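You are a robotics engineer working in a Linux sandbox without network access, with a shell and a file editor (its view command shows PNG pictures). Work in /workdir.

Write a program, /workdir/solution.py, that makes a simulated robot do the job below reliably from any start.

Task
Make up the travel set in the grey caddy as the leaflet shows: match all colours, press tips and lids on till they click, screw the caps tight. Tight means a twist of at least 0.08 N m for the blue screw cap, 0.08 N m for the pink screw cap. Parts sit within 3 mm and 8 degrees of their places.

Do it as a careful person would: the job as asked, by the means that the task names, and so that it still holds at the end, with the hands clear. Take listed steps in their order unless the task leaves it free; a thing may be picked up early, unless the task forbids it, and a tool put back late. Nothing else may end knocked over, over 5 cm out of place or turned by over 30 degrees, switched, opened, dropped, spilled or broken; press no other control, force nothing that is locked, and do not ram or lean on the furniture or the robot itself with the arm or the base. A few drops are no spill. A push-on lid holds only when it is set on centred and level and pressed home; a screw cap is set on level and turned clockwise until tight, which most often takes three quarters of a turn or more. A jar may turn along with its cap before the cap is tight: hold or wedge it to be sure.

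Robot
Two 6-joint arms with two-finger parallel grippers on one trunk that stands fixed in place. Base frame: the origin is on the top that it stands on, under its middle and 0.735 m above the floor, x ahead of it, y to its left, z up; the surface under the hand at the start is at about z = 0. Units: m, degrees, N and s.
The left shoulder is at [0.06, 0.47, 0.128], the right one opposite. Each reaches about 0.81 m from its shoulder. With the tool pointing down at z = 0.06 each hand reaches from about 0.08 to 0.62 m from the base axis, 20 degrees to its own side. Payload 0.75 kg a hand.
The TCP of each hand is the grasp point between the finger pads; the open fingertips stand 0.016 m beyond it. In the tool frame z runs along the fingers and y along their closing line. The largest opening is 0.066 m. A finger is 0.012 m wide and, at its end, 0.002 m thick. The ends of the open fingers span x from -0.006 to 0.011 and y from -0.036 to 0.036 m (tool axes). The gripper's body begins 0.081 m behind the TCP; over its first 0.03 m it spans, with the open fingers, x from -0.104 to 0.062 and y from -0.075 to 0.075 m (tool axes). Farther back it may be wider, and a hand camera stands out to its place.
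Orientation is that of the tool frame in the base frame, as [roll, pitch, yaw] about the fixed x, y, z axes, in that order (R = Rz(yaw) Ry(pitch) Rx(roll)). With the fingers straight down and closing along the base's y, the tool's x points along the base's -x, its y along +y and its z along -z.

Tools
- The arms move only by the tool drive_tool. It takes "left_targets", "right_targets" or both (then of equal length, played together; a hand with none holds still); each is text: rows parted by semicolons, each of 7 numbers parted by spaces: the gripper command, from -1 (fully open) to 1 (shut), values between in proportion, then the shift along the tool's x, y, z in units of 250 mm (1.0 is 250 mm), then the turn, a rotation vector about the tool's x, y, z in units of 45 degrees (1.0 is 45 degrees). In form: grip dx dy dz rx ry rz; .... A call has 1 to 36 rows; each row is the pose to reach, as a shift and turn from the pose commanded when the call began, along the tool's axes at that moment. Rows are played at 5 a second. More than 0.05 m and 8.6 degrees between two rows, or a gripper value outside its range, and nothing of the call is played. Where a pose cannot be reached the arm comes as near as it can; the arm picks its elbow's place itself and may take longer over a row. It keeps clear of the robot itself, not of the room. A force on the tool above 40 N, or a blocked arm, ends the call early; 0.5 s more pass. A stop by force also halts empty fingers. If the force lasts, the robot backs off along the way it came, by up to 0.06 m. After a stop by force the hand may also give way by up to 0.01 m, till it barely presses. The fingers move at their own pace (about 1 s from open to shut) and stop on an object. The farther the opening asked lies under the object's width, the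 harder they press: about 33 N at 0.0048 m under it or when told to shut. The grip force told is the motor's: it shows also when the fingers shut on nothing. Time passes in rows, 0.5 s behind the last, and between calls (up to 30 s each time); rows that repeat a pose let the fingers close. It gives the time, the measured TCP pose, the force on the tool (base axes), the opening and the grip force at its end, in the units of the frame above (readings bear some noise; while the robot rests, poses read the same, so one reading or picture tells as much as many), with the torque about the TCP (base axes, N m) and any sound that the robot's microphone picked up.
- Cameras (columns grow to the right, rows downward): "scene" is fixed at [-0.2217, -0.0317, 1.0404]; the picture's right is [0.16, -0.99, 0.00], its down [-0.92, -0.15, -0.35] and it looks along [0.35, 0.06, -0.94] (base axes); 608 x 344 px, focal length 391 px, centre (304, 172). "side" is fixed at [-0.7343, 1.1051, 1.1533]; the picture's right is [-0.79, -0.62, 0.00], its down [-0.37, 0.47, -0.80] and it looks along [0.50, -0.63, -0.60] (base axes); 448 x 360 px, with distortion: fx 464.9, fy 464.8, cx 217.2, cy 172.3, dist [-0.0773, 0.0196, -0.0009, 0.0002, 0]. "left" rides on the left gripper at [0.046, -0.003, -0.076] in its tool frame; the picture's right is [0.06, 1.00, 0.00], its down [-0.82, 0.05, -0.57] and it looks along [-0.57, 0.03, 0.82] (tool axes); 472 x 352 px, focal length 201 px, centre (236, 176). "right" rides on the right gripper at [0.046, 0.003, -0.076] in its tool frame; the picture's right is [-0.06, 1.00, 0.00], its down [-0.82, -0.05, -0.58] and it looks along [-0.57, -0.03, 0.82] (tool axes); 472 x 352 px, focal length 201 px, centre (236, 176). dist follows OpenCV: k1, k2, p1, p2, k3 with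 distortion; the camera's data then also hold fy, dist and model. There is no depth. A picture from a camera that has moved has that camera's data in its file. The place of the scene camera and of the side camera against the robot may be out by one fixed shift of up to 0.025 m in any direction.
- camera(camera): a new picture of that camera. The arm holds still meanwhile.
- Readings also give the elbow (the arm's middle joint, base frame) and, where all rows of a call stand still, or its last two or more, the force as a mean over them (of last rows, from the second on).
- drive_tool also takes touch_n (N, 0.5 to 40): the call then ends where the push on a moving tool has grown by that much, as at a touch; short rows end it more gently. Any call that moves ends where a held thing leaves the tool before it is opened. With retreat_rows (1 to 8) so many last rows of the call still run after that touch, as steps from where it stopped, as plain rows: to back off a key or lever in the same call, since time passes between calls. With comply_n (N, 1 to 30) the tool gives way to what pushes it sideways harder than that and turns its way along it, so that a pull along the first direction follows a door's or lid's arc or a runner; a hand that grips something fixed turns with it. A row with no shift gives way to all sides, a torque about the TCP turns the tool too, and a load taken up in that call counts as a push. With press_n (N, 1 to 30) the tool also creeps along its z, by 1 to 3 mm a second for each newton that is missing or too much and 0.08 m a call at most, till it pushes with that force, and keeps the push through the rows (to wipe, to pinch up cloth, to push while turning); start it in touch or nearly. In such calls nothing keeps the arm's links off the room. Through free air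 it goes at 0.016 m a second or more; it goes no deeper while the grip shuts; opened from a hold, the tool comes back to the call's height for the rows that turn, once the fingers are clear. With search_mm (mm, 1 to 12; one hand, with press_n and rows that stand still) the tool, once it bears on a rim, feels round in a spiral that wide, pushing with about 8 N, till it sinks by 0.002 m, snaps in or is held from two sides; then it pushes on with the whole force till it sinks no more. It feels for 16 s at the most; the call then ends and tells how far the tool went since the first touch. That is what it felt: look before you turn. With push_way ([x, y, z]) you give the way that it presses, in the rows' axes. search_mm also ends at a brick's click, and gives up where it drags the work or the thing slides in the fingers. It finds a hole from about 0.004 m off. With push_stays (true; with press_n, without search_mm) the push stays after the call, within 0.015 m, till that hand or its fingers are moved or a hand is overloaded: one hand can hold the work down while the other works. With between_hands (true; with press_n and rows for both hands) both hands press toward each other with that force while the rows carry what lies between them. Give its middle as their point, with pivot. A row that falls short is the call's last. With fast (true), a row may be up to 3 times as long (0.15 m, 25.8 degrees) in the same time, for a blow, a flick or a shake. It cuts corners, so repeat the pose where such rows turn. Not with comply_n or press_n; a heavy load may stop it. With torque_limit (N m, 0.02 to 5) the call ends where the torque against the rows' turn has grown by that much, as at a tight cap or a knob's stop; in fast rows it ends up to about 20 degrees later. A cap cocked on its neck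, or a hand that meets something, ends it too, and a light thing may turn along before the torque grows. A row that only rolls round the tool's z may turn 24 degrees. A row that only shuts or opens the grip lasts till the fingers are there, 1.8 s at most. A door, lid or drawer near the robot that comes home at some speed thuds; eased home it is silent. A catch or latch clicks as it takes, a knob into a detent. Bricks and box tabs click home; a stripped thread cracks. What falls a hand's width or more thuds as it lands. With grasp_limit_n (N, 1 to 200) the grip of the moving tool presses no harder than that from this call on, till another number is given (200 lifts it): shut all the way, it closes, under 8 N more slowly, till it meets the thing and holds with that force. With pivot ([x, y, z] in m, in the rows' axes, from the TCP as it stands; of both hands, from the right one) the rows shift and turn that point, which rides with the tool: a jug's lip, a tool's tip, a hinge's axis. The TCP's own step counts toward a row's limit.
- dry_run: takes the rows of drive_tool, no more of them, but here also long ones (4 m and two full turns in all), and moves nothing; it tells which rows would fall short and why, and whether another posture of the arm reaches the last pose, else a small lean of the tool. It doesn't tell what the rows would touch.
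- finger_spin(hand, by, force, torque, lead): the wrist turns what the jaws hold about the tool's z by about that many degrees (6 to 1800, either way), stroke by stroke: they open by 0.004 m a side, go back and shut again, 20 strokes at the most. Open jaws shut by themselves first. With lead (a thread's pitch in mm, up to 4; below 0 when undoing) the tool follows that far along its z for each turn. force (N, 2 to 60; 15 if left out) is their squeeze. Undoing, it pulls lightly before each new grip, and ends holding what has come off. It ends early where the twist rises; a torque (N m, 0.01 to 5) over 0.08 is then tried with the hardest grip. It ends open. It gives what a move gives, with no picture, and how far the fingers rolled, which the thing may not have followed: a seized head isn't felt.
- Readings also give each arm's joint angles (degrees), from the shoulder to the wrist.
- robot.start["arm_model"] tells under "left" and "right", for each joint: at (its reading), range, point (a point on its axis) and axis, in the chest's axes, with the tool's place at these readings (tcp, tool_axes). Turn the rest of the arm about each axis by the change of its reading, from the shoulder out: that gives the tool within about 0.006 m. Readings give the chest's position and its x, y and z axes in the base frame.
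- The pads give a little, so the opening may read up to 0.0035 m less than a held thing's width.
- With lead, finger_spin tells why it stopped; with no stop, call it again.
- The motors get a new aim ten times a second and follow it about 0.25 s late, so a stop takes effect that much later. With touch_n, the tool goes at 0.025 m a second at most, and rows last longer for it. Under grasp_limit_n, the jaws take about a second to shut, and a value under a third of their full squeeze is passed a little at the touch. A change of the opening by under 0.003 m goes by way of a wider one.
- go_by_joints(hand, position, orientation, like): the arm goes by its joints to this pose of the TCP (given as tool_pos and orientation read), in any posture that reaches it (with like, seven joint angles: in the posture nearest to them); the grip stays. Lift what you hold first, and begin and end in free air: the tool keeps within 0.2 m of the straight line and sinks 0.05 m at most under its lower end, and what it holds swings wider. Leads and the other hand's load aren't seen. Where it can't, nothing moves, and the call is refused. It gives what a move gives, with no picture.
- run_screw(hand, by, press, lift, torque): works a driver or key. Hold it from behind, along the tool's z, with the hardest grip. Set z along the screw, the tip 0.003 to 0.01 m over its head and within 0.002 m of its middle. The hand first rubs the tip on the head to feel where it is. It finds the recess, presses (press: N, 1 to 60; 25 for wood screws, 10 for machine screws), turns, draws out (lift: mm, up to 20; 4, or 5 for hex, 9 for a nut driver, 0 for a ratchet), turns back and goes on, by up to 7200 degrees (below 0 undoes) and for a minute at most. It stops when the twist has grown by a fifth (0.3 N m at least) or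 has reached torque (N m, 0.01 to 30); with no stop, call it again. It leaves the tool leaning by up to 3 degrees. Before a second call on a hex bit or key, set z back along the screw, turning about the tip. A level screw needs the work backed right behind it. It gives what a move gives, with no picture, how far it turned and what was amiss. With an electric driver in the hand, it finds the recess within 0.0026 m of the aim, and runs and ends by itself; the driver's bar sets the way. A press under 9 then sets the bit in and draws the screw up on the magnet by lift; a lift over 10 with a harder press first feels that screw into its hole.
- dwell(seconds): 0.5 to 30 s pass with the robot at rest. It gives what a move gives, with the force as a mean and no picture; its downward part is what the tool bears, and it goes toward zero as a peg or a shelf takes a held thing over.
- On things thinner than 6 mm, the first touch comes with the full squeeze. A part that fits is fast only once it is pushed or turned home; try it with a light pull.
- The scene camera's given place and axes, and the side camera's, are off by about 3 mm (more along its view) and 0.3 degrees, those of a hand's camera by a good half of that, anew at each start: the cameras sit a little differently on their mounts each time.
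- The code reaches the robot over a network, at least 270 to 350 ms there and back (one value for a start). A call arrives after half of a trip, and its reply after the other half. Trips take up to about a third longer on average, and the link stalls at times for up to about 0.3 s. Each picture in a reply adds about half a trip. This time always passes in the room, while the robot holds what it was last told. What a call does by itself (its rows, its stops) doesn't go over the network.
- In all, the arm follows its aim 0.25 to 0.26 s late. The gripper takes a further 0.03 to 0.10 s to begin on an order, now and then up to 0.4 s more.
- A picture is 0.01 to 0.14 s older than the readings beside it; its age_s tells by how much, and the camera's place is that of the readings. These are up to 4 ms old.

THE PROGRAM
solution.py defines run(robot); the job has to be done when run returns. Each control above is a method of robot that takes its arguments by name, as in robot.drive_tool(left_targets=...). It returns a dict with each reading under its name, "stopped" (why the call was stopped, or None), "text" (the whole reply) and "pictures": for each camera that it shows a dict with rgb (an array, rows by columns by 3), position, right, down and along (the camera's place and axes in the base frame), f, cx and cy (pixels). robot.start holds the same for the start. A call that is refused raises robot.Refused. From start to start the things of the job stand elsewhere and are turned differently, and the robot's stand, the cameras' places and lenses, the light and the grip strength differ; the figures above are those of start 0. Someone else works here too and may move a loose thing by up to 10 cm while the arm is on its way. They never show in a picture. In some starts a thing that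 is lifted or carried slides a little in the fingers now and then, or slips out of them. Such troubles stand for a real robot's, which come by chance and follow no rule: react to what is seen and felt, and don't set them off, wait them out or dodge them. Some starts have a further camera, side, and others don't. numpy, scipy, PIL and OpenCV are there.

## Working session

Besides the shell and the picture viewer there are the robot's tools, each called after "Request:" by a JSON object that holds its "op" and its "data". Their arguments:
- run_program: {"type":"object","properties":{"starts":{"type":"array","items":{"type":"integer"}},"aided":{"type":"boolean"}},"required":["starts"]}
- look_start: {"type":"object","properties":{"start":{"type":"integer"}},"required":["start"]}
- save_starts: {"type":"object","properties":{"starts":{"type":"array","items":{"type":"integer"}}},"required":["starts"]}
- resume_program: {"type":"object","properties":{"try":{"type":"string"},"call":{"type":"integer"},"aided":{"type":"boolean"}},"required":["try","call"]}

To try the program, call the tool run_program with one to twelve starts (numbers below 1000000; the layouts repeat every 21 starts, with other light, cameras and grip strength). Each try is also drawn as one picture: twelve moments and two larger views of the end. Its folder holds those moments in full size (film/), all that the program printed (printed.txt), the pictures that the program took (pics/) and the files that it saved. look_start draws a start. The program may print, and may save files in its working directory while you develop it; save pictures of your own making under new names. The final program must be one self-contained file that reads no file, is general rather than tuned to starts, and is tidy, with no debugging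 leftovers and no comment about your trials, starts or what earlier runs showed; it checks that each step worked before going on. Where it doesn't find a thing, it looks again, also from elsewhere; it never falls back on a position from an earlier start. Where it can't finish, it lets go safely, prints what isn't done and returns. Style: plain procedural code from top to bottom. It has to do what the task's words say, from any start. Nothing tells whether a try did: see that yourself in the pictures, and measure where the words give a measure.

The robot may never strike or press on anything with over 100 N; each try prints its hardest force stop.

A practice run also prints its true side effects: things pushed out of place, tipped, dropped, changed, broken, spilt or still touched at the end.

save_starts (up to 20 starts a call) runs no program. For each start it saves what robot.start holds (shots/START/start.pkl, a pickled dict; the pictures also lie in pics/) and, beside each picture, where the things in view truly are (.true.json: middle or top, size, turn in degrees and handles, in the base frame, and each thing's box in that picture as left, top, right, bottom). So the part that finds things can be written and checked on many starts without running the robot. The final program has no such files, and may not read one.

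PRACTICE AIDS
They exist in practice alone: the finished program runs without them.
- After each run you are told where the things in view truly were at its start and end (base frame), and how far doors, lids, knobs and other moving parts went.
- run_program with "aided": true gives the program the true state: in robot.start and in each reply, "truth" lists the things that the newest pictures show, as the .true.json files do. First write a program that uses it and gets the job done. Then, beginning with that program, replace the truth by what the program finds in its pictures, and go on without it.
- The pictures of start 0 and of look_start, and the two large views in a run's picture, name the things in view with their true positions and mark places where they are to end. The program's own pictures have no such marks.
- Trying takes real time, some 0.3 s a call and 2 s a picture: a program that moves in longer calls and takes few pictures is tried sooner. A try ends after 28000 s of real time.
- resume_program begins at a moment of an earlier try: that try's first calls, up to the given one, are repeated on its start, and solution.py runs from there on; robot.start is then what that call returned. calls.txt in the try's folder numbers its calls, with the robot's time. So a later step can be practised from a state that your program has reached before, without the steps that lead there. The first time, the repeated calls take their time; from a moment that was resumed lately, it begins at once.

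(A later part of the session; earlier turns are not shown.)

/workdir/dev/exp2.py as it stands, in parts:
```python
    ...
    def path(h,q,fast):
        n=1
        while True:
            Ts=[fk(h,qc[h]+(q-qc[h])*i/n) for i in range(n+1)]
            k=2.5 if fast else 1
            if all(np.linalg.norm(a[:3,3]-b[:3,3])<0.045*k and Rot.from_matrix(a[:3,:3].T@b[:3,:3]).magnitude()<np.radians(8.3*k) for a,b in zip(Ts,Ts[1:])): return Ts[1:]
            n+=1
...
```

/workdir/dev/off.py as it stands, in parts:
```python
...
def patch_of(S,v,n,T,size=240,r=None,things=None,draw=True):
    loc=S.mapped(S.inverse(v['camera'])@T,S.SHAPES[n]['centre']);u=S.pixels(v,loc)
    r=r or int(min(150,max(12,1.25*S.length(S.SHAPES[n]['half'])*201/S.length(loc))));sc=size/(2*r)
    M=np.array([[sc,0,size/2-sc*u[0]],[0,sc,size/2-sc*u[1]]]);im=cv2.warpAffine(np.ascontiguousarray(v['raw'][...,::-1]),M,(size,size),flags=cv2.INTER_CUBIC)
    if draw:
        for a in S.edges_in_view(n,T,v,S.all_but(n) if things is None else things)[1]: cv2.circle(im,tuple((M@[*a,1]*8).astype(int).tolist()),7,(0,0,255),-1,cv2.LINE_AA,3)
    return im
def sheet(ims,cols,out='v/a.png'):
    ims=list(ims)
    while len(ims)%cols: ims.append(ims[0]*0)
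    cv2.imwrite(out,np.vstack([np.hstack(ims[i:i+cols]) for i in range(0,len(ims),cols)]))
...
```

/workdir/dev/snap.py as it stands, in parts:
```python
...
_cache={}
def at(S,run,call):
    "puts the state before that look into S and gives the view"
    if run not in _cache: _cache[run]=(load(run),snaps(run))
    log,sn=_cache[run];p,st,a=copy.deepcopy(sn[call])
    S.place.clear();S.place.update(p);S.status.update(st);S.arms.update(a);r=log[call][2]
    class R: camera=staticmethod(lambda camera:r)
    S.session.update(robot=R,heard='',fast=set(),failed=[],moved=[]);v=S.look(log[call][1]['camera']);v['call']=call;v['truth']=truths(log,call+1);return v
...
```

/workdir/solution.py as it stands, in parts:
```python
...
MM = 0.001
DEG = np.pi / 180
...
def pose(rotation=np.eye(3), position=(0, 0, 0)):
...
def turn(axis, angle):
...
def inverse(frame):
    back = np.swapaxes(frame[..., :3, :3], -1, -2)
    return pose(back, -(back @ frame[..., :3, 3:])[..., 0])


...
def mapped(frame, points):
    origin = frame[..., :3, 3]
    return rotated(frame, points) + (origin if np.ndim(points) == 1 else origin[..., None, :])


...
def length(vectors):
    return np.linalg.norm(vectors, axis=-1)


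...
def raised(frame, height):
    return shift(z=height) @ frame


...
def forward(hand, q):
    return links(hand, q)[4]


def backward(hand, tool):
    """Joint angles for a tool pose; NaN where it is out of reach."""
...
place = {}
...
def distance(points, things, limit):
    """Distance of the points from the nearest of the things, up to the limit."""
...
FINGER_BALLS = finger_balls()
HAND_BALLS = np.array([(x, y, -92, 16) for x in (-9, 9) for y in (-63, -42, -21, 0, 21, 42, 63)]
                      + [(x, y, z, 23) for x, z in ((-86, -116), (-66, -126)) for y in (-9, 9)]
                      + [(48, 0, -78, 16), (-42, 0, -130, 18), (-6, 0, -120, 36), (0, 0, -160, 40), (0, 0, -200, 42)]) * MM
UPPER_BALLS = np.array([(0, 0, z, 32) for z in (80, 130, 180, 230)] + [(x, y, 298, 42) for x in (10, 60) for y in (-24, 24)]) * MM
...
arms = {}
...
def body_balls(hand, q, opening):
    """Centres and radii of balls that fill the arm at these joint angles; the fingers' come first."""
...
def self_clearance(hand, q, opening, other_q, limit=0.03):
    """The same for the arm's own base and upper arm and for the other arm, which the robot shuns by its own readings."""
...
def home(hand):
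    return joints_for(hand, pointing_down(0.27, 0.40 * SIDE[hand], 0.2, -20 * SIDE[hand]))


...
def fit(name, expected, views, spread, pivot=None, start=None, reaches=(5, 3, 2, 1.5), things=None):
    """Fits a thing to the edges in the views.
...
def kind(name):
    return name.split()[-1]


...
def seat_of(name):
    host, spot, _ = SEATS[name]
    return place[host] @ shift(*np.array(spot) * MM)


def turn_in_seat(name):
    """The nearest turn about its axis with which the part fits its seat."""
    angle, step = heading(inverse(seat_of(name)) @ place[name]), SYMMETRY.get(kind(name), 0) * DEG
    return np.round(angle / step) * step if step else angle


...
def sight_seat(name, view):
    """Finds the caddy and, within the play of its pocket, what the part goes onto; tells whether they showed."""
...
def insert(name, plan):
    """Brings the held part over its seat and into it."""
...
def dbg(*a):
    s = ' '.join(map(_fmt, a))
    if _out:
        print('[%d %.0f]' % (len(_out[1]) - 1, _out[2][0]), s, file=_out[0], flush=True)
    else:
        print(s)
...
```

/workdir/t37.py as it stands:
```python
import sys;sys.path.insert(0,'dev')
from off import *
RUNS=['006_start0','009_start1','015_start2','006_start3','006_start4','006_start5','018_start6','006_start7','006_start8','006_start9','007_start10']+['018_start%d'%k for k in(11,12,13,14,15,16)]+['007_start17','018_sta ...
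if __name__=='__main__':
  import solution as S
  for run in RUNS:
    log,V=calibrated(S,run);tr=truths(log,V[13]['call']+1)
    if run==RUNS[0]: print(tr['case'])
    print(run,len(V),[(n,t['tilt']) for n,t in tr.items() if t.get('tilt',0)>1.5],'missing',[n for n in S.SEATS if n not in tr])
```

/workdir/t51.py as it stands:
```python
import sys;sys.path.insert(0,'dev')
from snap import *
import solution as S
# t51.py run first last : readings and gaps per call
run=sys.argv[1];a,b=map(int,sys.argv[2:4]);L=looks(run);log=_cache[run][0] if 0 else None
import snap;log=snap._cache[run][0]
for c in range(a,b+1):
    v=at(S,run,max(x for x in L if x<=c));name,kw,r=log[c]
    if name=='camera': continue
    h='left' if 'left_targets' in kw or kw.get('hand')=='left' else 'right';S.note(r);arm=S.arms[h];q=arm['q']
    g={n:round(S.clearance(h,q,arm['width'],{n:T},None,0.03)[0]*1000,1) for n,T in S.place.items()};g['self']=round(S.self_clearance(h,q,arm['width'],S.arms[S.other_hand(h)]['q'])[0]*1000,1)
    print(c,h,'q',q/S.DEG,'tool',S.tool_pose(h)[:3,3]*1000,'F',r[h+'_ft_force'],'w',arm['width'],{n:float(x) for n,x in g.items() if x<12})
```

```bash
cd /workdir && cat > t54.py <<'E'
import sys;sys.path.insert(0,'dev')
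from snap import *
import solution as S,snap
from solution import *
S.dbg=lambda *a:0
# counts against assumed height, in the looks that judged a part
import re
for run in ['019_start0','019_start1','019_start2','019_start3']:
    calls=[(int(m[1]),m[2]) for m in re.finditer(r'\[(\d+) \d+\]   in seat (\w+ ?[a-z]*) \d',open('runs/%s/dbg.txt'%run).read())]
    for c,n in calls:
        if kind(n) not in sys.argv[1:]: continue
        v=at(S,run,c);S.sight_seat(n,v);seat=seat_of(n)@turn(Z,turn_in_seat(n));t=v['truth'][n];e=mapped(inverse(seat),v['camera'][:3,3])/MM
        out=[]
        for h in (-8,-4,0,4,8):
            f=fit(n,raised(seat,h*MM),[v],(0.4,0.4,0.3,2,2,1),reaches=(4,3,2,1.5));out.append(f['count'])
            if h==0: f0=f
        fz=fit(n,seat,[v],(0.4,0.4,2.5,2,2,1),start=f0['pose'],reaches=(3,2,1.5))
        print(run[9:],c,n[:9],'z',t['foot_top_z'][0],'tilt',t.get('tilt',0),'eye',e.round(0),'counts',np.array(out).round(0),'share %.2f'%f0['share'],'dz %.1f'%fz['move'][2])
E
python t54.py bottle applicator case
```

```text
0 78 blue bott z 0.008 tilt 0 eye [ -5.  43. 160.] counts [15. 56. 70. 50. 30.] share 0.82 dz -0.3
0 111 pink bott z 0.008 tilt 0 eye [ -3.  46. 159.] counts [26. 64. 72. 55. 32.] share 0.84 dz 0.1
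0 383 case z 0.022 tilt 0 eye [-18.  -2. 151.] counts [ 90. 164. 193. 165. 109.] share 0.90 dz -0.4
0 574 applicato z 0.008 tilt 0 eye [-58.  -4. 147.] counts [29. 31. 56. 64. 29.] share 0.85 dz 2.5
0 579 applicato z 0.008 tilt 0 eye [-44.   4. 164.] counts [20. 44. 50. 53. 41.] share 0.95 dz 1.8
0 581 applicato z 0.008 tilt 0 eye [-43.   5. 140.] counts [26. 31. 62. 66. 27.] share 0.92 dz 1.6
0 583 applicato z 0.008 tilt 0 eye [-43.   4. 123.] counts [15. 30. 70. 74. 28.] share 0.87 dz 1.6
0 589 applicato z 0.008 tilt 0 eye [-40.   5. 162.] counts [17. 43. 50. 49. 37.] share 0.96 dz 1.7
0 617 applicato z 0.008 tilt 0 eye [-42.   5. 167.] counts [30. 45. 48. 50. 34.] share 0.96 dz 0.3
0 620 blue bott z 0.008 tilt 0 eye [  -9. -172.  225.] counts [ 6. 12. 14. 16. 15.] share 0.58 dz 0.4
0 620 pink bott z 0.008 tilt 0 eye [  -9. -118.  225.] counts [19. 23. 29. 30. 31.] share 0.97 dz 1.7
0 620 case z 0.022 tilt 0 eye [145.  41. 211.] counts [ 0.  0. 50. 57. 53.] share 0.94 dz 0.9
0 620 applicato z 0.008 tilt 0 eye [-73.  17. 225.] counts [20. 24. 34. 36. 37.] share 0.96 dz 3.6
0 623 blue bott z 0.008 tilt 0 eye [132. -59. 197.] counts [15. 23. 26. 17. 21.] share 1.00 dz -1.8
0 623 pink bott z 0.008 tilt 0 eye [132.  -5. 197.] counts [24. 30. 35. 31. 32.] share 0.98 dz 0.3
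0 623 applicato z 0.008 tilt 0 eye [ -92. -163.  197.] counts [19. 35. 36. 38. 35.] share 0.98 dz 0.2
1 77 blue bott z 0.008 tilt 0 eye [  2. -49. 163.] counts [38. 68. 73. 63. 30.] share 0.86 dz 0.0
1 106 pink bott z 0.008 tilt 0 eye [ 49.   5. 167.] counts [34. 66. 74. 60. 24.] share 0.88 dz -0.2
1 335 case z 0.022 tilt 0 eye [ 36. -37. 138.] counts [ 37. 131. 141. 120.  87.] share 0.95 dz -0.7
1 550 applicato z 0.008 tilt 0 eye [-65.  -4. 155.] counts [26. 38. 54. 58. 40.] share 0.90 dz 1.6
1 555 applicato z 0.008 tilt 0 eye [ 40.  -1. 164.] counts [19. 31. 38. 41. 18.] share 0.74 dz 2.4
1 557 applicato z 0.008 tilt 0 eye [ 46.  -4. 140.] counts [16. 35. 61. 56. 24.] share 0.90 dz 0.8
1 562 applicato z 0.008 tilt 0 eye [ 42.  -4. 121.] counts [15. 36. 66. 64. 28.] share 0.80 dz 1.4
1 568 applicato z 0.008 tilt 0 eye [ 40.  -4. 162.] counts [19. 27. 41. 43. 29.] share 0.79 dz 1.4
1 600 applicato z 0.008 tilt 0 eye [ 39.  -7. 164.] counts [21. 35. 40. 42. 22.] share 0.77 dz 1.6
1 603 blue bott z 0.008 tilt 0 eye [ 64. 115. 247.] counts [ 8. 14. 16. 15. 13.] share 0.89 dz -0.3
1 603 pink bott z 0.008 tilt 0 eye [ 64.  61. 247.] counts [32. 38. 41. 44. 45.] share 0.86 dz 1.8
1 603 case z 0.022 tilt 0 eye [ 88. -14. 233.] counts [ 0.  0. 72. 76. 67.] share 0.98 dz -0.1
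1 603 applicato z 0.008 tilt 0 eye [ 11. -14. 247.] counts [21. 26. 29. 31. 33.] share 0.87 dz 3.4
1 606 pink bott z 0.008 tilt 0 eye [-125.   91.  182.] counts [30. 45. 57. 58. 37.] share 0.92 dz 0.8
1 606 applicato z 0.008 tilt 0 eye [ -9. 176. 182.] counts [16. 41. 43. 46. 41.] share 1.00 dz 0.2
2 77 blue bott z 0.008 tilt 0 eye [  4. -48. 163.] counts [21. 68. 73. 51. 31.] share 0.86 dz -1.2
2 104 pink bott z 0.008 tilt 0 eye [ 48.   3. 162.] counts [29. 63. 73. 37. 26.] share 0.86 dz -0.1
2 356 case z 0.022 tilt 0 eye [  6. -43. 138.] counts [ 91. 218. 248. 209. 121.] share 0.93 dz -0.1
2 788 applicato z 0.008 tilt 0 eye [-18. -62. 152.] counts [20. 29. 56. 61. 28.] share 0.92 dz 2.7
2 793 applicato z 0.008 tilt 0 eye [ 12.  37. 164.] counts [20. 37. 47. 50. 43.] share 0.92 dz 2.3
2 797 applicato z 0.008 tilt 0 eye [ 15.  43. 123.] counts [24. 38. 72. 59. 29.] share 0.89 dz 0.7
2 803 applicato z 0.008 tilt 0 eye [ 12.  44. 161.] counts [28. 35. 50. 54. 41.] share 0.95 dz 2.1
2 834 applicato z 0.008 tilt 0 eye [-27.  35. 164.] counts [15. 28. 45. 51. 49.] share 0.86 dz 4.0
2 838 applicato z 0.008 tilt 0 eye [ 19. -37. 165.] counts [20. 33. 47. 50. 38.] share 0.95 dz 2.1
2 848 applicato z 0.008 tilt 0 eye [ 20. -41. 163.] counts [21. 33. 49. 51. 19.] share 0.95 dz 2.2
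2 875 applicato z 0.008 tilt 0 eye [ 42.  -6. 161.] counts [21. 31. 42. 46. 43.] share 0.77 dz 3.0
2 879 applicato z 0.008 tilt 0 eye [ 44.   9. 164.] counts [19. 37. 49. 51. 37.] share 0.93 dz 1.8
2 881 applicato z 0.008 tilt 0 eye [ 44.  10. 140.] counts [28. 47. 59. 55. 29.] share 0.86 dz 0.3
2 886 applicato z 0.008 tilt 0 eye [ 42.  10. 124.] counts [19. 35. 70. 66. 32.] share 0.86 dz 1.4
2 892 applicato z 0.008 tilt 0 eye [ 40.   8. 163.] counts [17. 35. 49. 47. 38.] share 0.91 dz 2.2
2 895 blue bott z 0.008 tilt 0 eye [-37. 158. 223.] counts [ 7. 14. 16. 17. 15.] share 0.90 dz -0.4
2 895 pink bott z 0.008 tilt 0 eye [-37. 104. 223.] counts [12. 17. 22. 23. 20.] share 1.00 dz -0.0
2 895 case z 0.022 tilt 0 eye [131.  87. 209.] counts [ 0.  0. 46. 46. 49.] share 0.90 dz 1.5
2 895 applicato z 0.008 tilt 0 eye [ 85. -50. 223.] counts [21. 27. 35. 36. 37.] share 0.93 dz 2.6
2 898 pink bott z 0.008 tilt 0 eye [115.  11. 238.] counts [17. 19. 23. 23. 25.] share 0.97 dz 0.4
2 898 applicato z 0.008 tilt 0 eye [-67.  43. 238.] counts [17. 18. 21. 25. 30.] share 0.71 dz 2.3
2 901 applicato z 0.008 tilt 0 eye [200.  25. 177.] counts [14. 33. 33. 35. 34.] share 0.92 dz -1.0
3 76 blue bott z 0.008 tilt 0 eye [ 77.   6. 138.] counts [38. 68. 86. 50. 40.] share 0.99 dz -0.3
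3 108 pink bott z 0.008 tilt 0 eye [ -5.  47. 166.] counts [32. 61. 73. 60. 35.] share 0.87 dz -0.1
3 380 case z 0.022 tilt 0 eye [ 29. -45. 140.] counts [ 40. 156. 184. 171. 102.] share 0.97 dz -0.1
3 590 applicato z 0.008 tilt 0 eye [-47.  -6. 160.] counts [26. 36. 49. 42. 29.] share 0.92 dz 0.0
3 593 blue bott z 0.008 tilt 0 eye [112.  80. 229.] counts [13. 19. 21. 16. 18.] share 1.00 dz -2.1
3 593 pink bott z 0.008 tilt 0 eye [ 58.  80. 229.] counts [14. 17. 18. 18. 17.] share 1.00 dz -1.3
3 593 case z 0.022 tilt 0 eye [ 85. 130. 215.] counts [ 0.  0. 45. 44. 47.] share 0.49 dz 0.6
3 593 applicato z 0.008 tilt 0 eye [-122.   37.  229.] counts [24. 29. 31. 31. 31.] share 0.91 dz 0.5
```

```bash
cd /workdir && python t54.py cap lid tip | cut -c1-130
```

```text
0 137 blue tip z 0.067 tilt 0 eye [-18.  42. 140.] counts [ 5. 16. 26. 26. 23.] share 0.54 dz 0.5
0 162 pink tip z 0.067 tilt 0 eye [ -6. -46. 139.] counts [ 2. 10. 18. 23. 25.] share 0.39 dz 2.7
0 187 blue cap z 0.069 tilt 0 eye [-46.  -4. 146.] counts [ 7. 11. 34. 41. 32.] share 0.49 dz 4.1
0 191 blue cap z 0.069 tilt 0 eye [-46.  -3. 148.] counts [16. 16. 33. 40. 37.] share 0.47 dz 4.3
0 193 blue cap z 0.069 tilt 0 eye [-45.  -3. 124.] counts [26. 22. 23. 46. 32.] share 0.31 dz 4.1
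0 195 blue cap z 0.069 tilt 0 eye [-44.  -3. 108.] counts [22. 26. 24. 53. 38.] share 0.32 dz 4.5
0 242 blue cap z 0.063 tilt 0 eye [-48.  -2. 141.] counts [28. 40. 41. 25. 16.] share 0.63 dz -1.0
0 292 pink cap z 0.069 tilt 0 eye [-27. -34. 151.] counts [10. 28. 34. 38. 30.] share 0.51 dz 4.0
0 296 pink cap z 0.069 tilt 0 eye [-45.  -3. 145.] counts [15. 17. 32. 38. 41.] share 0.45 dz 5.6
0 298 pink cap z 0.069 tilt 0 eye [-44.  -3. 124.] counts [14. 21. 21. 48. 33.] share 0.30 dz 4.3
0 303 pink cap z 0.069 tilt 0 eye [-44.  -3. 109.] counts [21. 22. 19. 52. 35.] share 0.24 dz 4.1
0 354 pink cap z 0.063 tilt 0 eye [-45.  -3. 139.] counts [28. 37. 36. 25. 17.] share 0.55 dz -1.1
0 409 green lid z 0.031 tilt 0 eye [-38. -10. 130.] counts [20. 32. 44. 21. 25.] share 0.83 dz -1.2
0 440 white lid z 0.031 tilt 0 eye [ 25.  33. 132.] counts [21. 34. 59. 34. 32.] share 0.83 dz 0.7
0 620 blue cap z 0.063 tilt 0 eye [  75. -155.  170.] counts [18. 22. 28. 19. 19.] share 0.73 dz -0.7
0 620 pink cap z 0.063 tilt 0 eye [  53. -106.  170.] counts [12. 35. 37. 38. 38.] share 0.63 dz 1.9
0 620 green lid z 0.031 tilt 0 eye [131. -29. 202.] counts [ 5. 21. 32. 23. 23.] share 0.76 dz -0.7
0 620 white lid z 0.031 tilt 0 eye [-82. 148. 202.] counts [19. 22. 49. 50. 23.] share 0.90 dz 0.4
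1 136 blue tip z 0.067 tilt 0 eye [-55.  -0. 149.] counts [ 3. 12. 18. 20. 21.] share 0.43 dz 1.0
1 205 blue cap z 0.069 tilt 0 eye [-48.  -4. 152.] counts [ 8. 29. 36. 41. 38.] share 0.54 dz 4.7
1 209 blue cap z 0.069 tilt 0 eye [-53.  -2. 152.] counts [16. 14. 37. 42. 33.] share 0.54 dz 4.0
1 211 blue cap z 0.069 tilt 0 eye [-50.  -1. 130.] counts [20. 19. 42. 48. 33.] share 0.56 dz 3.4
1 213 blue cap z 0.069 tilt 0 eye [-49.  -1. 114.] counts [25. 22. 33. 55. 34.] share 0.41 dz 3.9
1 261 blue cap z 0.063 tilt 0 eye [-51.  -1. 146.] counts [34. 41. 40. 31. 22.] share 0.62 dz -1.6
1 364 green lid z 0.031 tilt 0 eye [-42.   5. 131.] counts [20. 30. 40. 24. 27.] share 0.75 dz -0.9
1 470 white lid z 0.032 tilt 0 eye [ 19.   7. 142.] counts [20. 26. 41. 46. 26.] share 0.69 dz 2.3
1 475 white lid z 0.032 tilt 0 eye [ 74. -19. 131.] counts [25. 29. 68. 63. 34.] share 0.88 dz 1.5
1 477 white lid z 0.032 tilt 0 eye [ 70. -17. 105.] counts [15. 27. 73. 66. 35.] share 0.91 dz 1.8
1 480 white lid z 0.032 tilt 0 eye [ 68. -16.  88.] counts [22. 20. 69. 56. 32.] share 0.85 dz 1.6
1 487 white lid z 0.031 tilt 0 eye [ 65. -16. 125.] counts [28. 35. 58. 38. 32.] share 0.76 dz -0.3
1 603 blue cap z 0.063 tilt 0 eye [ -16. -131.  193.] counts [18. 32. 32. 31. 20.] share 0.68 dz -0.1
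1 603 green lid z 0.031 tilt 0 eye [-71.  12. 224.] counts [22. 27. 30. 30. 25.] share 0.65 dz -1.2
1 603 white lid z 0.031 tilt 0 eye [107.  12. 224.] counts [23. 30. 51. 51. 44.] share 0.83 dz 0.4
2 132 blue tip z 0.067 tilt 0 eye [-30.   3. 152.] counts [ 6.  7. 16. 15. 21.] share 0.35 dz -1.3
2 162 pink tip z 0.067 tilt 0 eye [-42.   7. 144.] counts [ 2. 13. 18. 22. 22.] share 0.38 dz 3.0
2 188 blue cap z 0.069 tilt 0 eye [-47. -12. 150.] counts [ 9. 13. 31. 39. 36.] share 0.44 dz 4.9
2 192 blue cap z 0.069 tilt 0 eye [-51.  -3. 154.] counts [19. 26. 36. 41. 35.] share 0.53 dz 4.2
2 194 blue cap z 0.069 tilt 0 eye [-51.  -4. 128.] counts [21. 17. 38. 48. 36.] share 0.50 dz 4.2
2 196 blue cap z 0.069 tilt 0 eye [-50.  -5. 114.] counts [27. 21. 26. 56. 39.] share 0.34 dz 4.9
2 243 blue cap z 0.063 tilt 0 eye [-48.  -4. 146.] counts [28. 40. 38. 29. 19.] share 0.58 dz -1.4
2 272 pink cap z 0.069 tilt 0 eye [-47.  -4. 155.] counts [ 8. 12. 36. 39. 33.] share 0.54 dz 4.0
2 276 pink cap z 0.069 tilt 0 eye [-50.  -5. 153.] counts [17. 16. 35. 42. 39.] share 0.51 dz 4.9
2 278 pink cap z 0.069 tilt 0 eye [-49.  -3. 127.] counts [18. 19. 19. 49. 40.] share 0.26 dz 5.1
2 281 pink cap z 0.069 tilt 0 eye [-49.  -4. 115.] counts [25. 19. 20. 51. 38.] share 0.27 dz 5.1
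2 329 pink cap z 0.063 tilt 0 eye [-50.  -5. 145.] counts [30. 39. 38. 26. 15.] share 0.58 dz -1.6
2 400 green lid z 0.031 tilt 0 eye [-43.   3. 132.] counts [22. 33. 44. 21. 25.] share 0.82 dz -1.3
2 427 white lid z 0.031 tilt 0 eye [-45.   4. 131.] counts [21. 33. 61. 26. 25.] share 0.84 dz 0.7
2 895 blue cap z 0.063 tilt 0 eye [ 103. -125.  168.] counts [22. 39. 39. 36. 22.] share 0.69 dz -1.0
2 895 pink cap z 0.063 tilt 0 eye [ 83. -74. 168.] counts [20. 36. 40. 41. 40.] share 0.67 dz 1.1
2 895 green lid z 0.031 tilt 0 eye [143. -19. 200.] counts [ 3. 23. 29. 16. 22.] share 0.70 dz -0.9
2 895 white lid z 0.031 tilt 0 eye [ -44. -168.  200.] counts [18. 22. 49. 53. 23.] share 0.89 dz 0.5
3 134 blue tip z 0.067 tilt 0 eye [-32.  57. 137.] counts [ 7. 11. 20. 22. 27.] share 0.44 dz 2.7
3 162 pink tip z 0.067 tilt 0 eye [-49.   7. 144.] counts [ 6. 10. 21. 25. 23.] share 0.46 dz 0.7
3 191 blue cap z 0.069 tilt 0 eye [-23. -22. 161.] counts [ 9. 23. 32. 38. 33.] share 0.53 dz 4.5
3 196 blue cap z 0.069 tilt 0 eye [-45.   2. 149.] counts [ 9. 12. 36. 41. 36.] share 0.52 dz 4.2
3 198 blue cap z 0.069 tilt 0 eye [-44.   3. 124.] counts [13. 16. 34. 48. 35.] share 0.45 dz 4.3
3 202 blue cap z 0.069 tilt 0 eye [-45.   3. 112.] counts [16. 20. 27. 57. 48.] share 0.35 dz 5.2
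3 251 blue cap z 0.063 tilt 0 eye [-50.   2. 144.] counts [25. 36. 40. 35. 25.] share 0.62 dz -0.2
3 283 pink cap z 0.069 tilt 0 eye [-45.  -6. 154.] counts [ 7. 16. 37. 37. 33.] share 0.55 dz 3.7
3 287 pink cap z 0.069 tilt 0 eye [-48.  -4. 149.] counts [10. 13. 36. 41. 33.] share 0.53 dz 4.5
3 289 pink cap z 0.069 tilt 0 eye [-47.  -3. 126.] counts [12. 18. 41. 45. 34.] share 0.54 dz 3.6
3 293 pink cap z 0.069 tilt 0 eye [-47.  -4. 111.] counts [14. 20. 22. 54. 30.] share 0.29 dz 4.4
3 342 pink cap z 0.063 tilt 0 eye [-49.  -5. 143.] counts [27. 39. 36. 22. 17.] share 0.56 dz -1.6
3 408 green lid z 0.031 tilt 0 eye [ 44.  -1. 135.] counts [21. 31. 47. 39. 25.] share 0.88 dz -0.5
3 436 white lid z 0.031 tilt 0 eye [-11.   5. 140.] counts [28. 45. 43. 27. 36.] share 0.78 dz -2.5
3 593 blue cap z 0.063 tilt 0 eye [111.  80. 174.] counts [20. 43. 41. 38. 24.] share 0.68 dz -0.9
3 593 pink cap z 0.063 tilt 0 eye [-98.  -6. 174.] counts [30. 34. 38. 35. 21.] share 0.65 dz -0.1
3 593 green lid z 0.031 tilt 0 eye [-139.  -46.  206.] counts [ 4. 11. 25. 13. 13.] share 0.76 dz -0.4
3 593 white lid z 0.031 tilt 0 eye [ 23. 164. 206.] counts [17. 27. 47. 47. 16.] share 0.96 dz 0.3
```

```bash
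cd /workdir && cat > t55.py <<'E'
import sys;sys.path.insert(0,'dev')
from snap import *
import solution as S,snap
from solution import *
S.dbg=lambda *a:0
ims=[]
for run,c in [('019_start0',581),('019_start0',583),('019_start0',574),('019_start2',886),('019_start1',606),('019_start2',901),('019_start0',623),('019_start2',788)]:
    n='applicator';v=at(S,run,c);S.sight_seat(n,v);seat=seat_of(n)
    f=fit(n,seat,[v],(0.4,0.4,0.1,2,2,1),reaches=(4,3,2,1.5));T=f['pose']
    ims.append(patch_of(S,v,n,T,330,r=int(28*0.16/length(mapped(inverse(T),v['camera'][:3,3])-[0,0,0.04]))))
print(v['truth'][n])
sheet(ims,4)
E
python t55.py
```

```text
{'name': 'lens applicator', 'centre': [0.122, -0.094, 0.038], 'size': [0.012, 0.012, 0.06], 'yaw': 26.0, 'tilt': 0, 'foot_top_z': [0.008, 0.068]}
```

View /workdir/v/a.png

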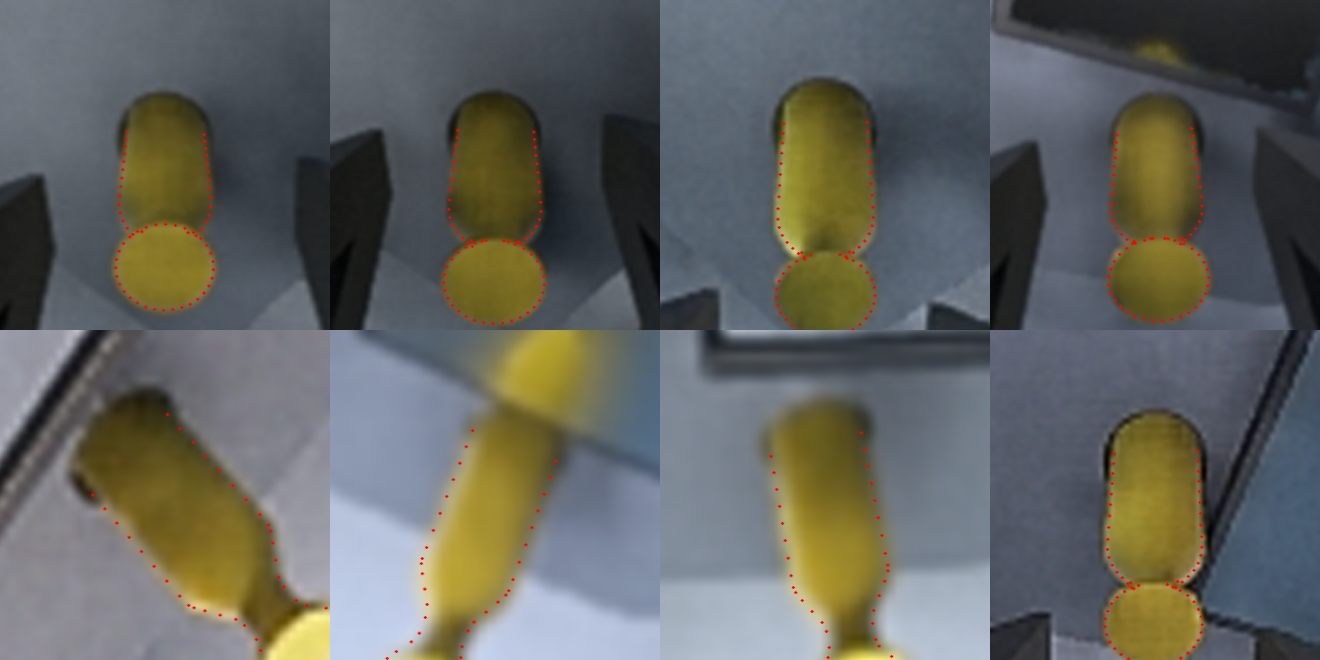

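```bash
cd /workdir && grep -n "out of reach\|TROUBLE" runs/019_start[0-3]/dbg.txt | cut -c1-330; python t51.py 019_start1 158 165; python t51.py 019_start1 283 291
```

```text
runs/019_start1/dbg.txt:179:[142 215] TROUBLE pink tip the pink tip lies otherwise than it seemed
runs/019_start1/dbg.txt:185:[149 224] TROUBLE pink tip the pink tip lies otherwise than it seemed
runs/019_start1/dbg.txt:191:[156 234] TROUBLE pink tip the pink tip lies otherwise than it seemed
runs/019_start1/dbg.txt:197:[164 246]    > drive_tool left hand out of reach, approached as far as the arm can: row 4 (row 4: the arm would meet the robot's body; short by 0.005 m and 4.0 degrees)
runs/019_start1/dbg.txt:198:[164 246] TROUBLE pink tip the left arm was stopped: out of reach
runs/019_start1/dbg.txt:204:[172 256] TROUBLE pink tip the pink tip lies otherwise than it seemed
runs/019_start1/dbg.txt:210:[179 265] TROUBLE pink tip the pink tip lies otherwise than it seemed
runs/019_start1/dbg.txt:333:[290 432]    > drive_tool right hand out of reach, approached as far as the arm can: row 1 (row 1: the arm would meet the robot's body; short by 0.016 m and 2.0 degrees)
runs/019_start1/dbg.txt:334:[290 432] TROUBLE case the right arm was stopped: out of reach
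runs/019_start1/dbg.txt:342:[305 456] TROUBLE case the case lies otherwise than it seemed
runs/019_start1/dbg.txt:478:[426 627] TROUBLE white lid the white lid does not go in
runs/019_start1/dbg.txt:685:[613 893] TROUBLE pink tip the pink tip lies otherwise than it seemed
runs/019_start1/dbg.txt:691:[620 903] TROUBLE pink tip the pink tip lies otherwise than it seemed
runs/019_start1/dbg.txt:697:[627 912] TROUBLE pink tip the pink tip lies otherwise than it seemed
runs/019_start2/dbg.txt:413:[360 564] TROUBLE green lid the green lid is not where it was
runs/019_start2/dbg.txt:418:[365 574] TROUBLE white lid the white lid lies otherwise than it seemed
runs/019_start2/dbg.txt:559:[490 762] TROUBLE mirror the mirror does not go in
runs/019_start2/dbg.txt:658:[591 899] TROUBLE mirror the mirror lies otherwise than it seemed
runs/019_start2/dbg.txt:744:[674 1020] TROUBLE mirror the mirror does not go in
runs/019_start2/dbg.txt:819:[746 1128] TROUBLE applicator the applicator does not go in
runs/019_start3/dbg.txt:408:[352 549] TROUBLE case the right arm was stopped: stopped in row 2 (right hand): the force on the tool passed its limit at 44 N (the readings are from after the stop); the commanded pose is now the measured one
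runs/019_start3/dbg.txt:704:[512 785] TROUBLE mirror the mirror does not go in
158 left q [107.85 -19.24 133.98  -7.79  88.13 -20.31] tool [ 37.16 313.82 121.44] F [0.8, 0.2, -2.2] w 0.0289 {}
160 left q [107.83 -12.09 139.43  -8.37  76.18 -18.76] tool [ 37.55 311.48  68.62] F [-0.2, -0.3, 1.1] w 0.0289 {}
162 left q [107.65  -2.59 139.02  -9.15  75.04 -16.91] tool [ 42.12 316.16  42.11] F [0.1, 2.1, 0.8] w 0.0289 {}
164 left q [103.89 -14.96 148.62  -7.21  62.51 -21.83] tool [ 45.85 324.46  33.94] F [-1.4, -1.9, 0.1] w 0.0289 {'pink tip': 8.7}
165 left q [103.6  -22.08 145.31  -6.86  72.59 -23.34] tool [ 47.81 326.62  71.83] F [0.7, 0.2, -2.4] w 0.0289 {}
283 right q [ 83.06  19.79  94.84   0.06  61.35 -84.29] tool [114.55 -30.39  64.86] F [-0.8, -3.7, -0.3] w 0.0226 {'mast': 9.5, 'case': -0.5}
284 right q [ 83.11  20.52  95.44  -0.16  59.94 -84.45] tool [114.98 -29.85  56.54] F [0.9, -0.2, 1.2] w 0.0226 {'mast': 6.6, 'caddy': 11.4, 'case': -0.5}
285 right q [ 82.96  20.57  95.57  -0.03  59.85 -84.56] tool [115.68 -30.45  55.54] F [-0.1, 0.3, 2.0] w 0.0226 {'mast': 7.3, 'caddy': 10.4, 'case': -0.5}
286 right q [ 82.96  20.64  95.6   -0.04  59.75 -84.45] tool [115.68 -30.35  54.84] F [-0.8, 0.6, 2.5] w 0.0226 {'mast': 7.1, 'caddy': 9.7, 'case': -0.5}
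287 right q [ 82.9   20.17  96.46  -0.58  59.3  -84.87] tool [117.37 -33.48  54.32] F [-2.3, 3.6, 1.0] w 0.0226 {'mast': 7.8, 'caddy': 9.2, 'case': -0.5}
288 right q [ 85.18  22.67  92.5   -5.86  64.85 -79.91] tool [116.57 -32.52  54.09] F [-1.4, -1.7, 0.8] w 0.0226 {'mast': -4.8, 'caddy': 9.7, 'case': -0.5}
289 right q [ 85.06  22.73  92.24  -5.28  64.52 -80.48] tool [115.79 -29.99  54.71] F [1.0, 1.5, -1.6] w 0.0226 {'mast': -4.7, 'caddy': 10.3, 'case': -0.5}
290 right q [ 85.06  22.73  92.24  -5.27  64.54 -80.48] tool [115.79 -29.99  54.81] F [1.1, 1.0, -0.2] w 0.0226 {'mast': -4.7, 'caddy': 10.4, 'case': -0.5}
291 right q [ 85.08  19.93  89.62  -4.94  69.37 -81.33] tool [115.11 -29.66  89.06] F [0.3, 0.5, -1.9] w 0.0226 {'mast': 5.8, 'case': -0.5}
```

```bash
cd /workdir && cat dev/x_body.py; ls; grep -ln "robot's body" runs/*/dbg.txt runs/*/printed.txt 2>/dev/null | head -20
```

```text
def experiment(robot):
    import re,zlib
    begin(robot)
    hand='right'
    for h in HANDS: travel(h,home(h),OPEN)
    seed=int(abs(robot.start['left_tool_pos'][0]*1e4+robot.start['right_tool_pos'][1]*1e5))
    rng=np.random.default_rng(seed);data=[]
    t0=_time.time()
    for opening in (OPEN,0.03):
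      play(hand,[arms[hand]['aim']]*5,opening)
      n=0
      while n<330:
        kind=rng.choice(['base','base','mast'])
        c=SHOULDER[hand]*[1,1,0] if kind=='base' else np.zeros(3)
        a=rng.uniform(-10,140)*DEG if kind=='base' else rng.uniform(-140,60)*DEG
        r=rng.uniform(0.07,0.16) if kind=='base' else rng.uniform(0.03,0.11)
        tilt=rng.uniform(0,50);ta=rng.uniform(0,7)
        T=pointing_down(c[0]+r*np.cos(a),c[1]+r*np.sin(a),rng.uniform(0.005,0.08),rng.uniform(-180,180),tilt*np.cos(ta),tilt*np.sin(ta))
        a+=rng.normal(0,0.3);d=unit(np.array([np.cos(a),np.sin(a),rng.uniform(0,1)]))*0.13
        qs=backward(hand,shift(*(d[:,None]*np.linspace(1,0,14)))@T)
        ok=within_range(qs,1*DEG)
        if not ok[:6].all(): continue
        qs=qs[:np.argmin(ok) if not ok.all() else 14]
        body={k:place[k] for k in('mast','mast foot','right base')}
        cl=clearance(hand,qs,opening,body,limit=0.06)
        if cl[0]<0.03 or cl[-1]>0.012: continue
        q0=arms[hand]['aim']
        pre=q0+(qs[0]-q0)*np.linspace(0,1,9)[1:-1,None]
        if clearance(hand,pre,opening,body,limit=0.06).min()<0.03: continue
        rep=robot.dry_run(right_targets=as_rows(hand,q0,np.vstack([pre,qs]),opening))
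        data.append((opening,kind,qs,len(pre),[l for l in rep['text'].split('\n')]));n+=1
    _pickle.dump(data,open('body.pkl','wb'))
__pycache__
build.sh
crop.py
dev
mock.py
mont.py
pics
runs
shots
solution.py
src
start0
t1.py
t10.py
t11.py
t12.py
t13.py
t14.py
t15.py
t16.py
t17.py
t18.py
t19.py
t2.py
t20.py
t21.py
t22.py
t23.py
t24.py
t25.py
t26.py
t27.py
t28.py
t29.py
t3.py
t30.py
t31.py
t32.py
t33.py
t34.py
t35.py
t36.py
t37.py
t38.py
t39.py
t4.py
t40.py
t41.py
t42.py
t43.py
t44.py
t45.py
t46.py
t47.py
t5.py
t50.py
t51.py
t52.py
t53.py
t54.py
t55.py
t6.py
t7.py
t8.py
t9.py
truth.py
v
runs/007_start0/dbg.txt
runs/007_start17/dbg.txt
runs/007_start5/dbg.txt
runs/008_start1/dbg.txt
runs/008_start2/dbg.txt
runs/019_start1/dbg.txt
runs/003_start0/printed.txt
```

```bash
cd /workdir && cat > t56.py <<'E'
import sys;sys.path.insert(0,'dev')
from snap import *
import solution as S,snap
from solution import *
S.dbg=lambda *a:0
run='019_start1';v=at(S,run,163);log=snap._cache[run][0];h='left'
print(log[164][1],log[164][2]['left_joint angles'],arms[h]['aim']/DEG,arms[h]['q']/DEG)
rows=np.array([r.split() for r in log[164][1]['left_targets'].split(';')],float)
Ts=forward(h,arms[h]['aim'])@pose(Rotation.from_rotvec(rows[:,4:]*45,degrees=True).as_matrix(),rows[:,1:4]*0.25)
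for q in backward(h,Ts):
    c,r=body_balls(h,q,0.029);nf=2*len(FINGER_BALLS);on=nf+len(HAND_BALLS)
    g=distance(c[:on],{'left base':place['left base']},0.1)-r[:on];k=g.argmin()
    u=length(c[nf:on,None]-c[None,-len(UPPER_BALLS):])-UPPER_BALLS[:,3]-r[nf:on,None];j=np.unravel_index(u.argmin(),u.shape)
    print(q/DEG,'base %.1f'%(g[k]*1000),'ball',k,nf,c[k]*1000,'upper %.1f'%(u.min()*1000),HAND_BALLS[j[0]]*1000,UPPER_BALLS[j[1]]*1000,self_clearance(h,q,0.029,home('right'))*1000)
E
python t56.py; ls runs/008_start1; grep -l "body.pkl" t*.py
```

```text
{'left_targets': '0.121212 0.016634 -0.007077 0.023098 -0.009926 -0.110402 0.016582;0.121212 0.021835 -0.008597 0.043125 -0.022382 -0.214403 0.016665;0.121212 0.026975 -0.010170 0.063151 -0.034739 -0.318414 0.016791;0.121212 0.032034 -0.011822 0.083149 -0.046968 -0.422479 0.016989;0.121212 0.032034 -0.011822 0.083149 -0.046968 -0.422479 0.016989', 'fast': False} [103.8, -15.0, 0.0, 148.6, -7.2, 62.5, -21.9] [107.53  -2.69 138.14  -9.22  75.01 -16.34] [107.64  -2.53 138.94  -9.21  75.02 -16.93]
[106.36  -7.29 141.92  -8.66  70.82 -18.41] base 20.1 ball 67 76 [ 29.23 335.86  70.86] upper 125.6 [ 48.   0. -78.  16.] [ 0.  0. 80. 32.] [28.08]
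[105.05 -11.11 145.1   -8.13  66.7  -19.89] base 13.8 ball 71 76 [ 30.66 341.27  79.24] upper 123.0 [ 48.   0. -78.  16.] [ 0.  0. 80. 32.] [21.85]
[103.45 -14.99 148.33  -7.42  62.62 -21.8 ] base 6.6 ball 75 76 [ 33.91 348.33  86.54] upper 121.1 [ 48.   0. -78.  16.] [ 0.  0. 80. 32.] [14.62]
[101.47 -18.95 151.58  -6.42  58.6  -24.29] base -0.5 ball 75 76 [ 38.02 355.03  81.78] upper 119.8 [ 48.   0. -78.  16.] [ 0.  0. 80. 32.] [7.55]
[101.47 -18.95 151.58  -6.42  58.6  -24.29] base -0.5 ball 75 76 [ 38.02 355.03  81.78] upper 119.8 [ 48.   0. -78.  16.] [ 0.  0. 80. 32.] [7.55]
body.pkl
calls.txt
dbg.txt
film
film.png
log.pkl
pics
printed.txt
solution.py
t23.py
t24.py
t25.py
t26.py
t47.py
```

```bash
cd /workdir && cat t47.py; python t47.py 2>&1 | tail -30
```

```text
from t37 import *
import solution as S,re,collections
from solution import *
log,V=calibrated(S,RUNS[1])
for h in HANDS: arms[h].update(error=np.zeros(6),flex=np.zeros(6),base=pose())
D=sum((pickle.load(open('runs/008_start%d/body.pkl'%k,'rb')) for k in(1,2)),[])
ok=[];bad=[]
for op,kind,qs,n,txt in D:
    if kind!='base': continue
    t=' '.join(txt);m=re.search(r"\(row (\d+): the arm would meet the robot's body; short by ([\d.]+) m",t)
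    if m:
        k=int(m.group(1))-1-n
        if k<1: continue
        T=forward('right',qs[k]);d=unit(forward('right',qs[k-1])[:3,3]-T[:3,3])
        ok.append((op,qs[k-1]));bad.append((op,qs[k],float(m.group(2))))
    elif 'every row' in t: ok.append((op,qs[-1]))
print(len(ok),len(bad))
P=[]
for op,q in ok:
    c,r=body_balls('right',q,op);n=2*len(FINGER_BALLS)+len(HAND_BALLS)-2;P.append(np.c_[c-SHOULDER['right']*[1,1,0],r][:n])
P=np.vstack(P)*1000;az=np.degrees(np.arctan2(P[:,1],P[:,0]));rr=np.hypot(P[:,0],P[:,1])-P[:,3]
A=np.arange(-15,166,15);print('z\\az ',' '.join('%4d'%a for a in A[:-1]+7))
for z in(0,15,30,45,60,75,90,105,120,135,150,165):
    print('%4d '%z,' '.join('%4.0f'%np.min(rr[(az>=a)&(az<a+15)&(P[:,2]>=z)&(P[:,2]<z+15)],initial=999) for a in A[:-1]))
pickle.dump((ok,bad),open('v/body.pkl','wb'))
B={'right base':place['right base']}
print('ok gaps',np.percentile([clearance('right',q,op,{'left base':B['right base']},limit=0.06)[0]*1000 for op,q in ok],[0,1,5,25,50,75]))
print('bad gaps',np.percentile([clearance('right',q,op,{'left base':B['right base']},limit=0.06)[0]*1000 for op,q,s in bad],[5,25,50,75,95,99,100]))
850 816
z\az    -8    7   22   37   52   67   82   97  112  127  142  157
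   0   118  101  111  114  113  105  116  110  105  117  127  999
  15   114  102  114  112  113  104  107  108  107  109  121  999
  30   110  104  115  111  110  102  107  111  112  109  118  999
  45   109  107  110  116  110  101  107  114  110  116  115  145
  60   109  109  110  116  109  100  104  112  109  112  113  140
  75   100   95   92   86   79   98  101  105  107  107  108  146
  90    90   73   73   77   79   74   66   92   86   98  101  116
 105    60   65   66   60   62   62   71   64   65   87   92   93
 120    53   61   36   47   49   51   54   47   60   62   82  106
 135    44   43   44   48   51   51   48   42   66   65   75  102
 150    41   26   36   28   47   42   56   55   46   36   69   61
 165    30   32   18   42   32   42   36   42   57   38   60   73
ok gaps [-32.47 -24.45 -16.52  -7.28  -1.33   2.92]
bad gaps [-19.43 -11.86  -6.99  -3.51   0.89   3.85   7.18]
```

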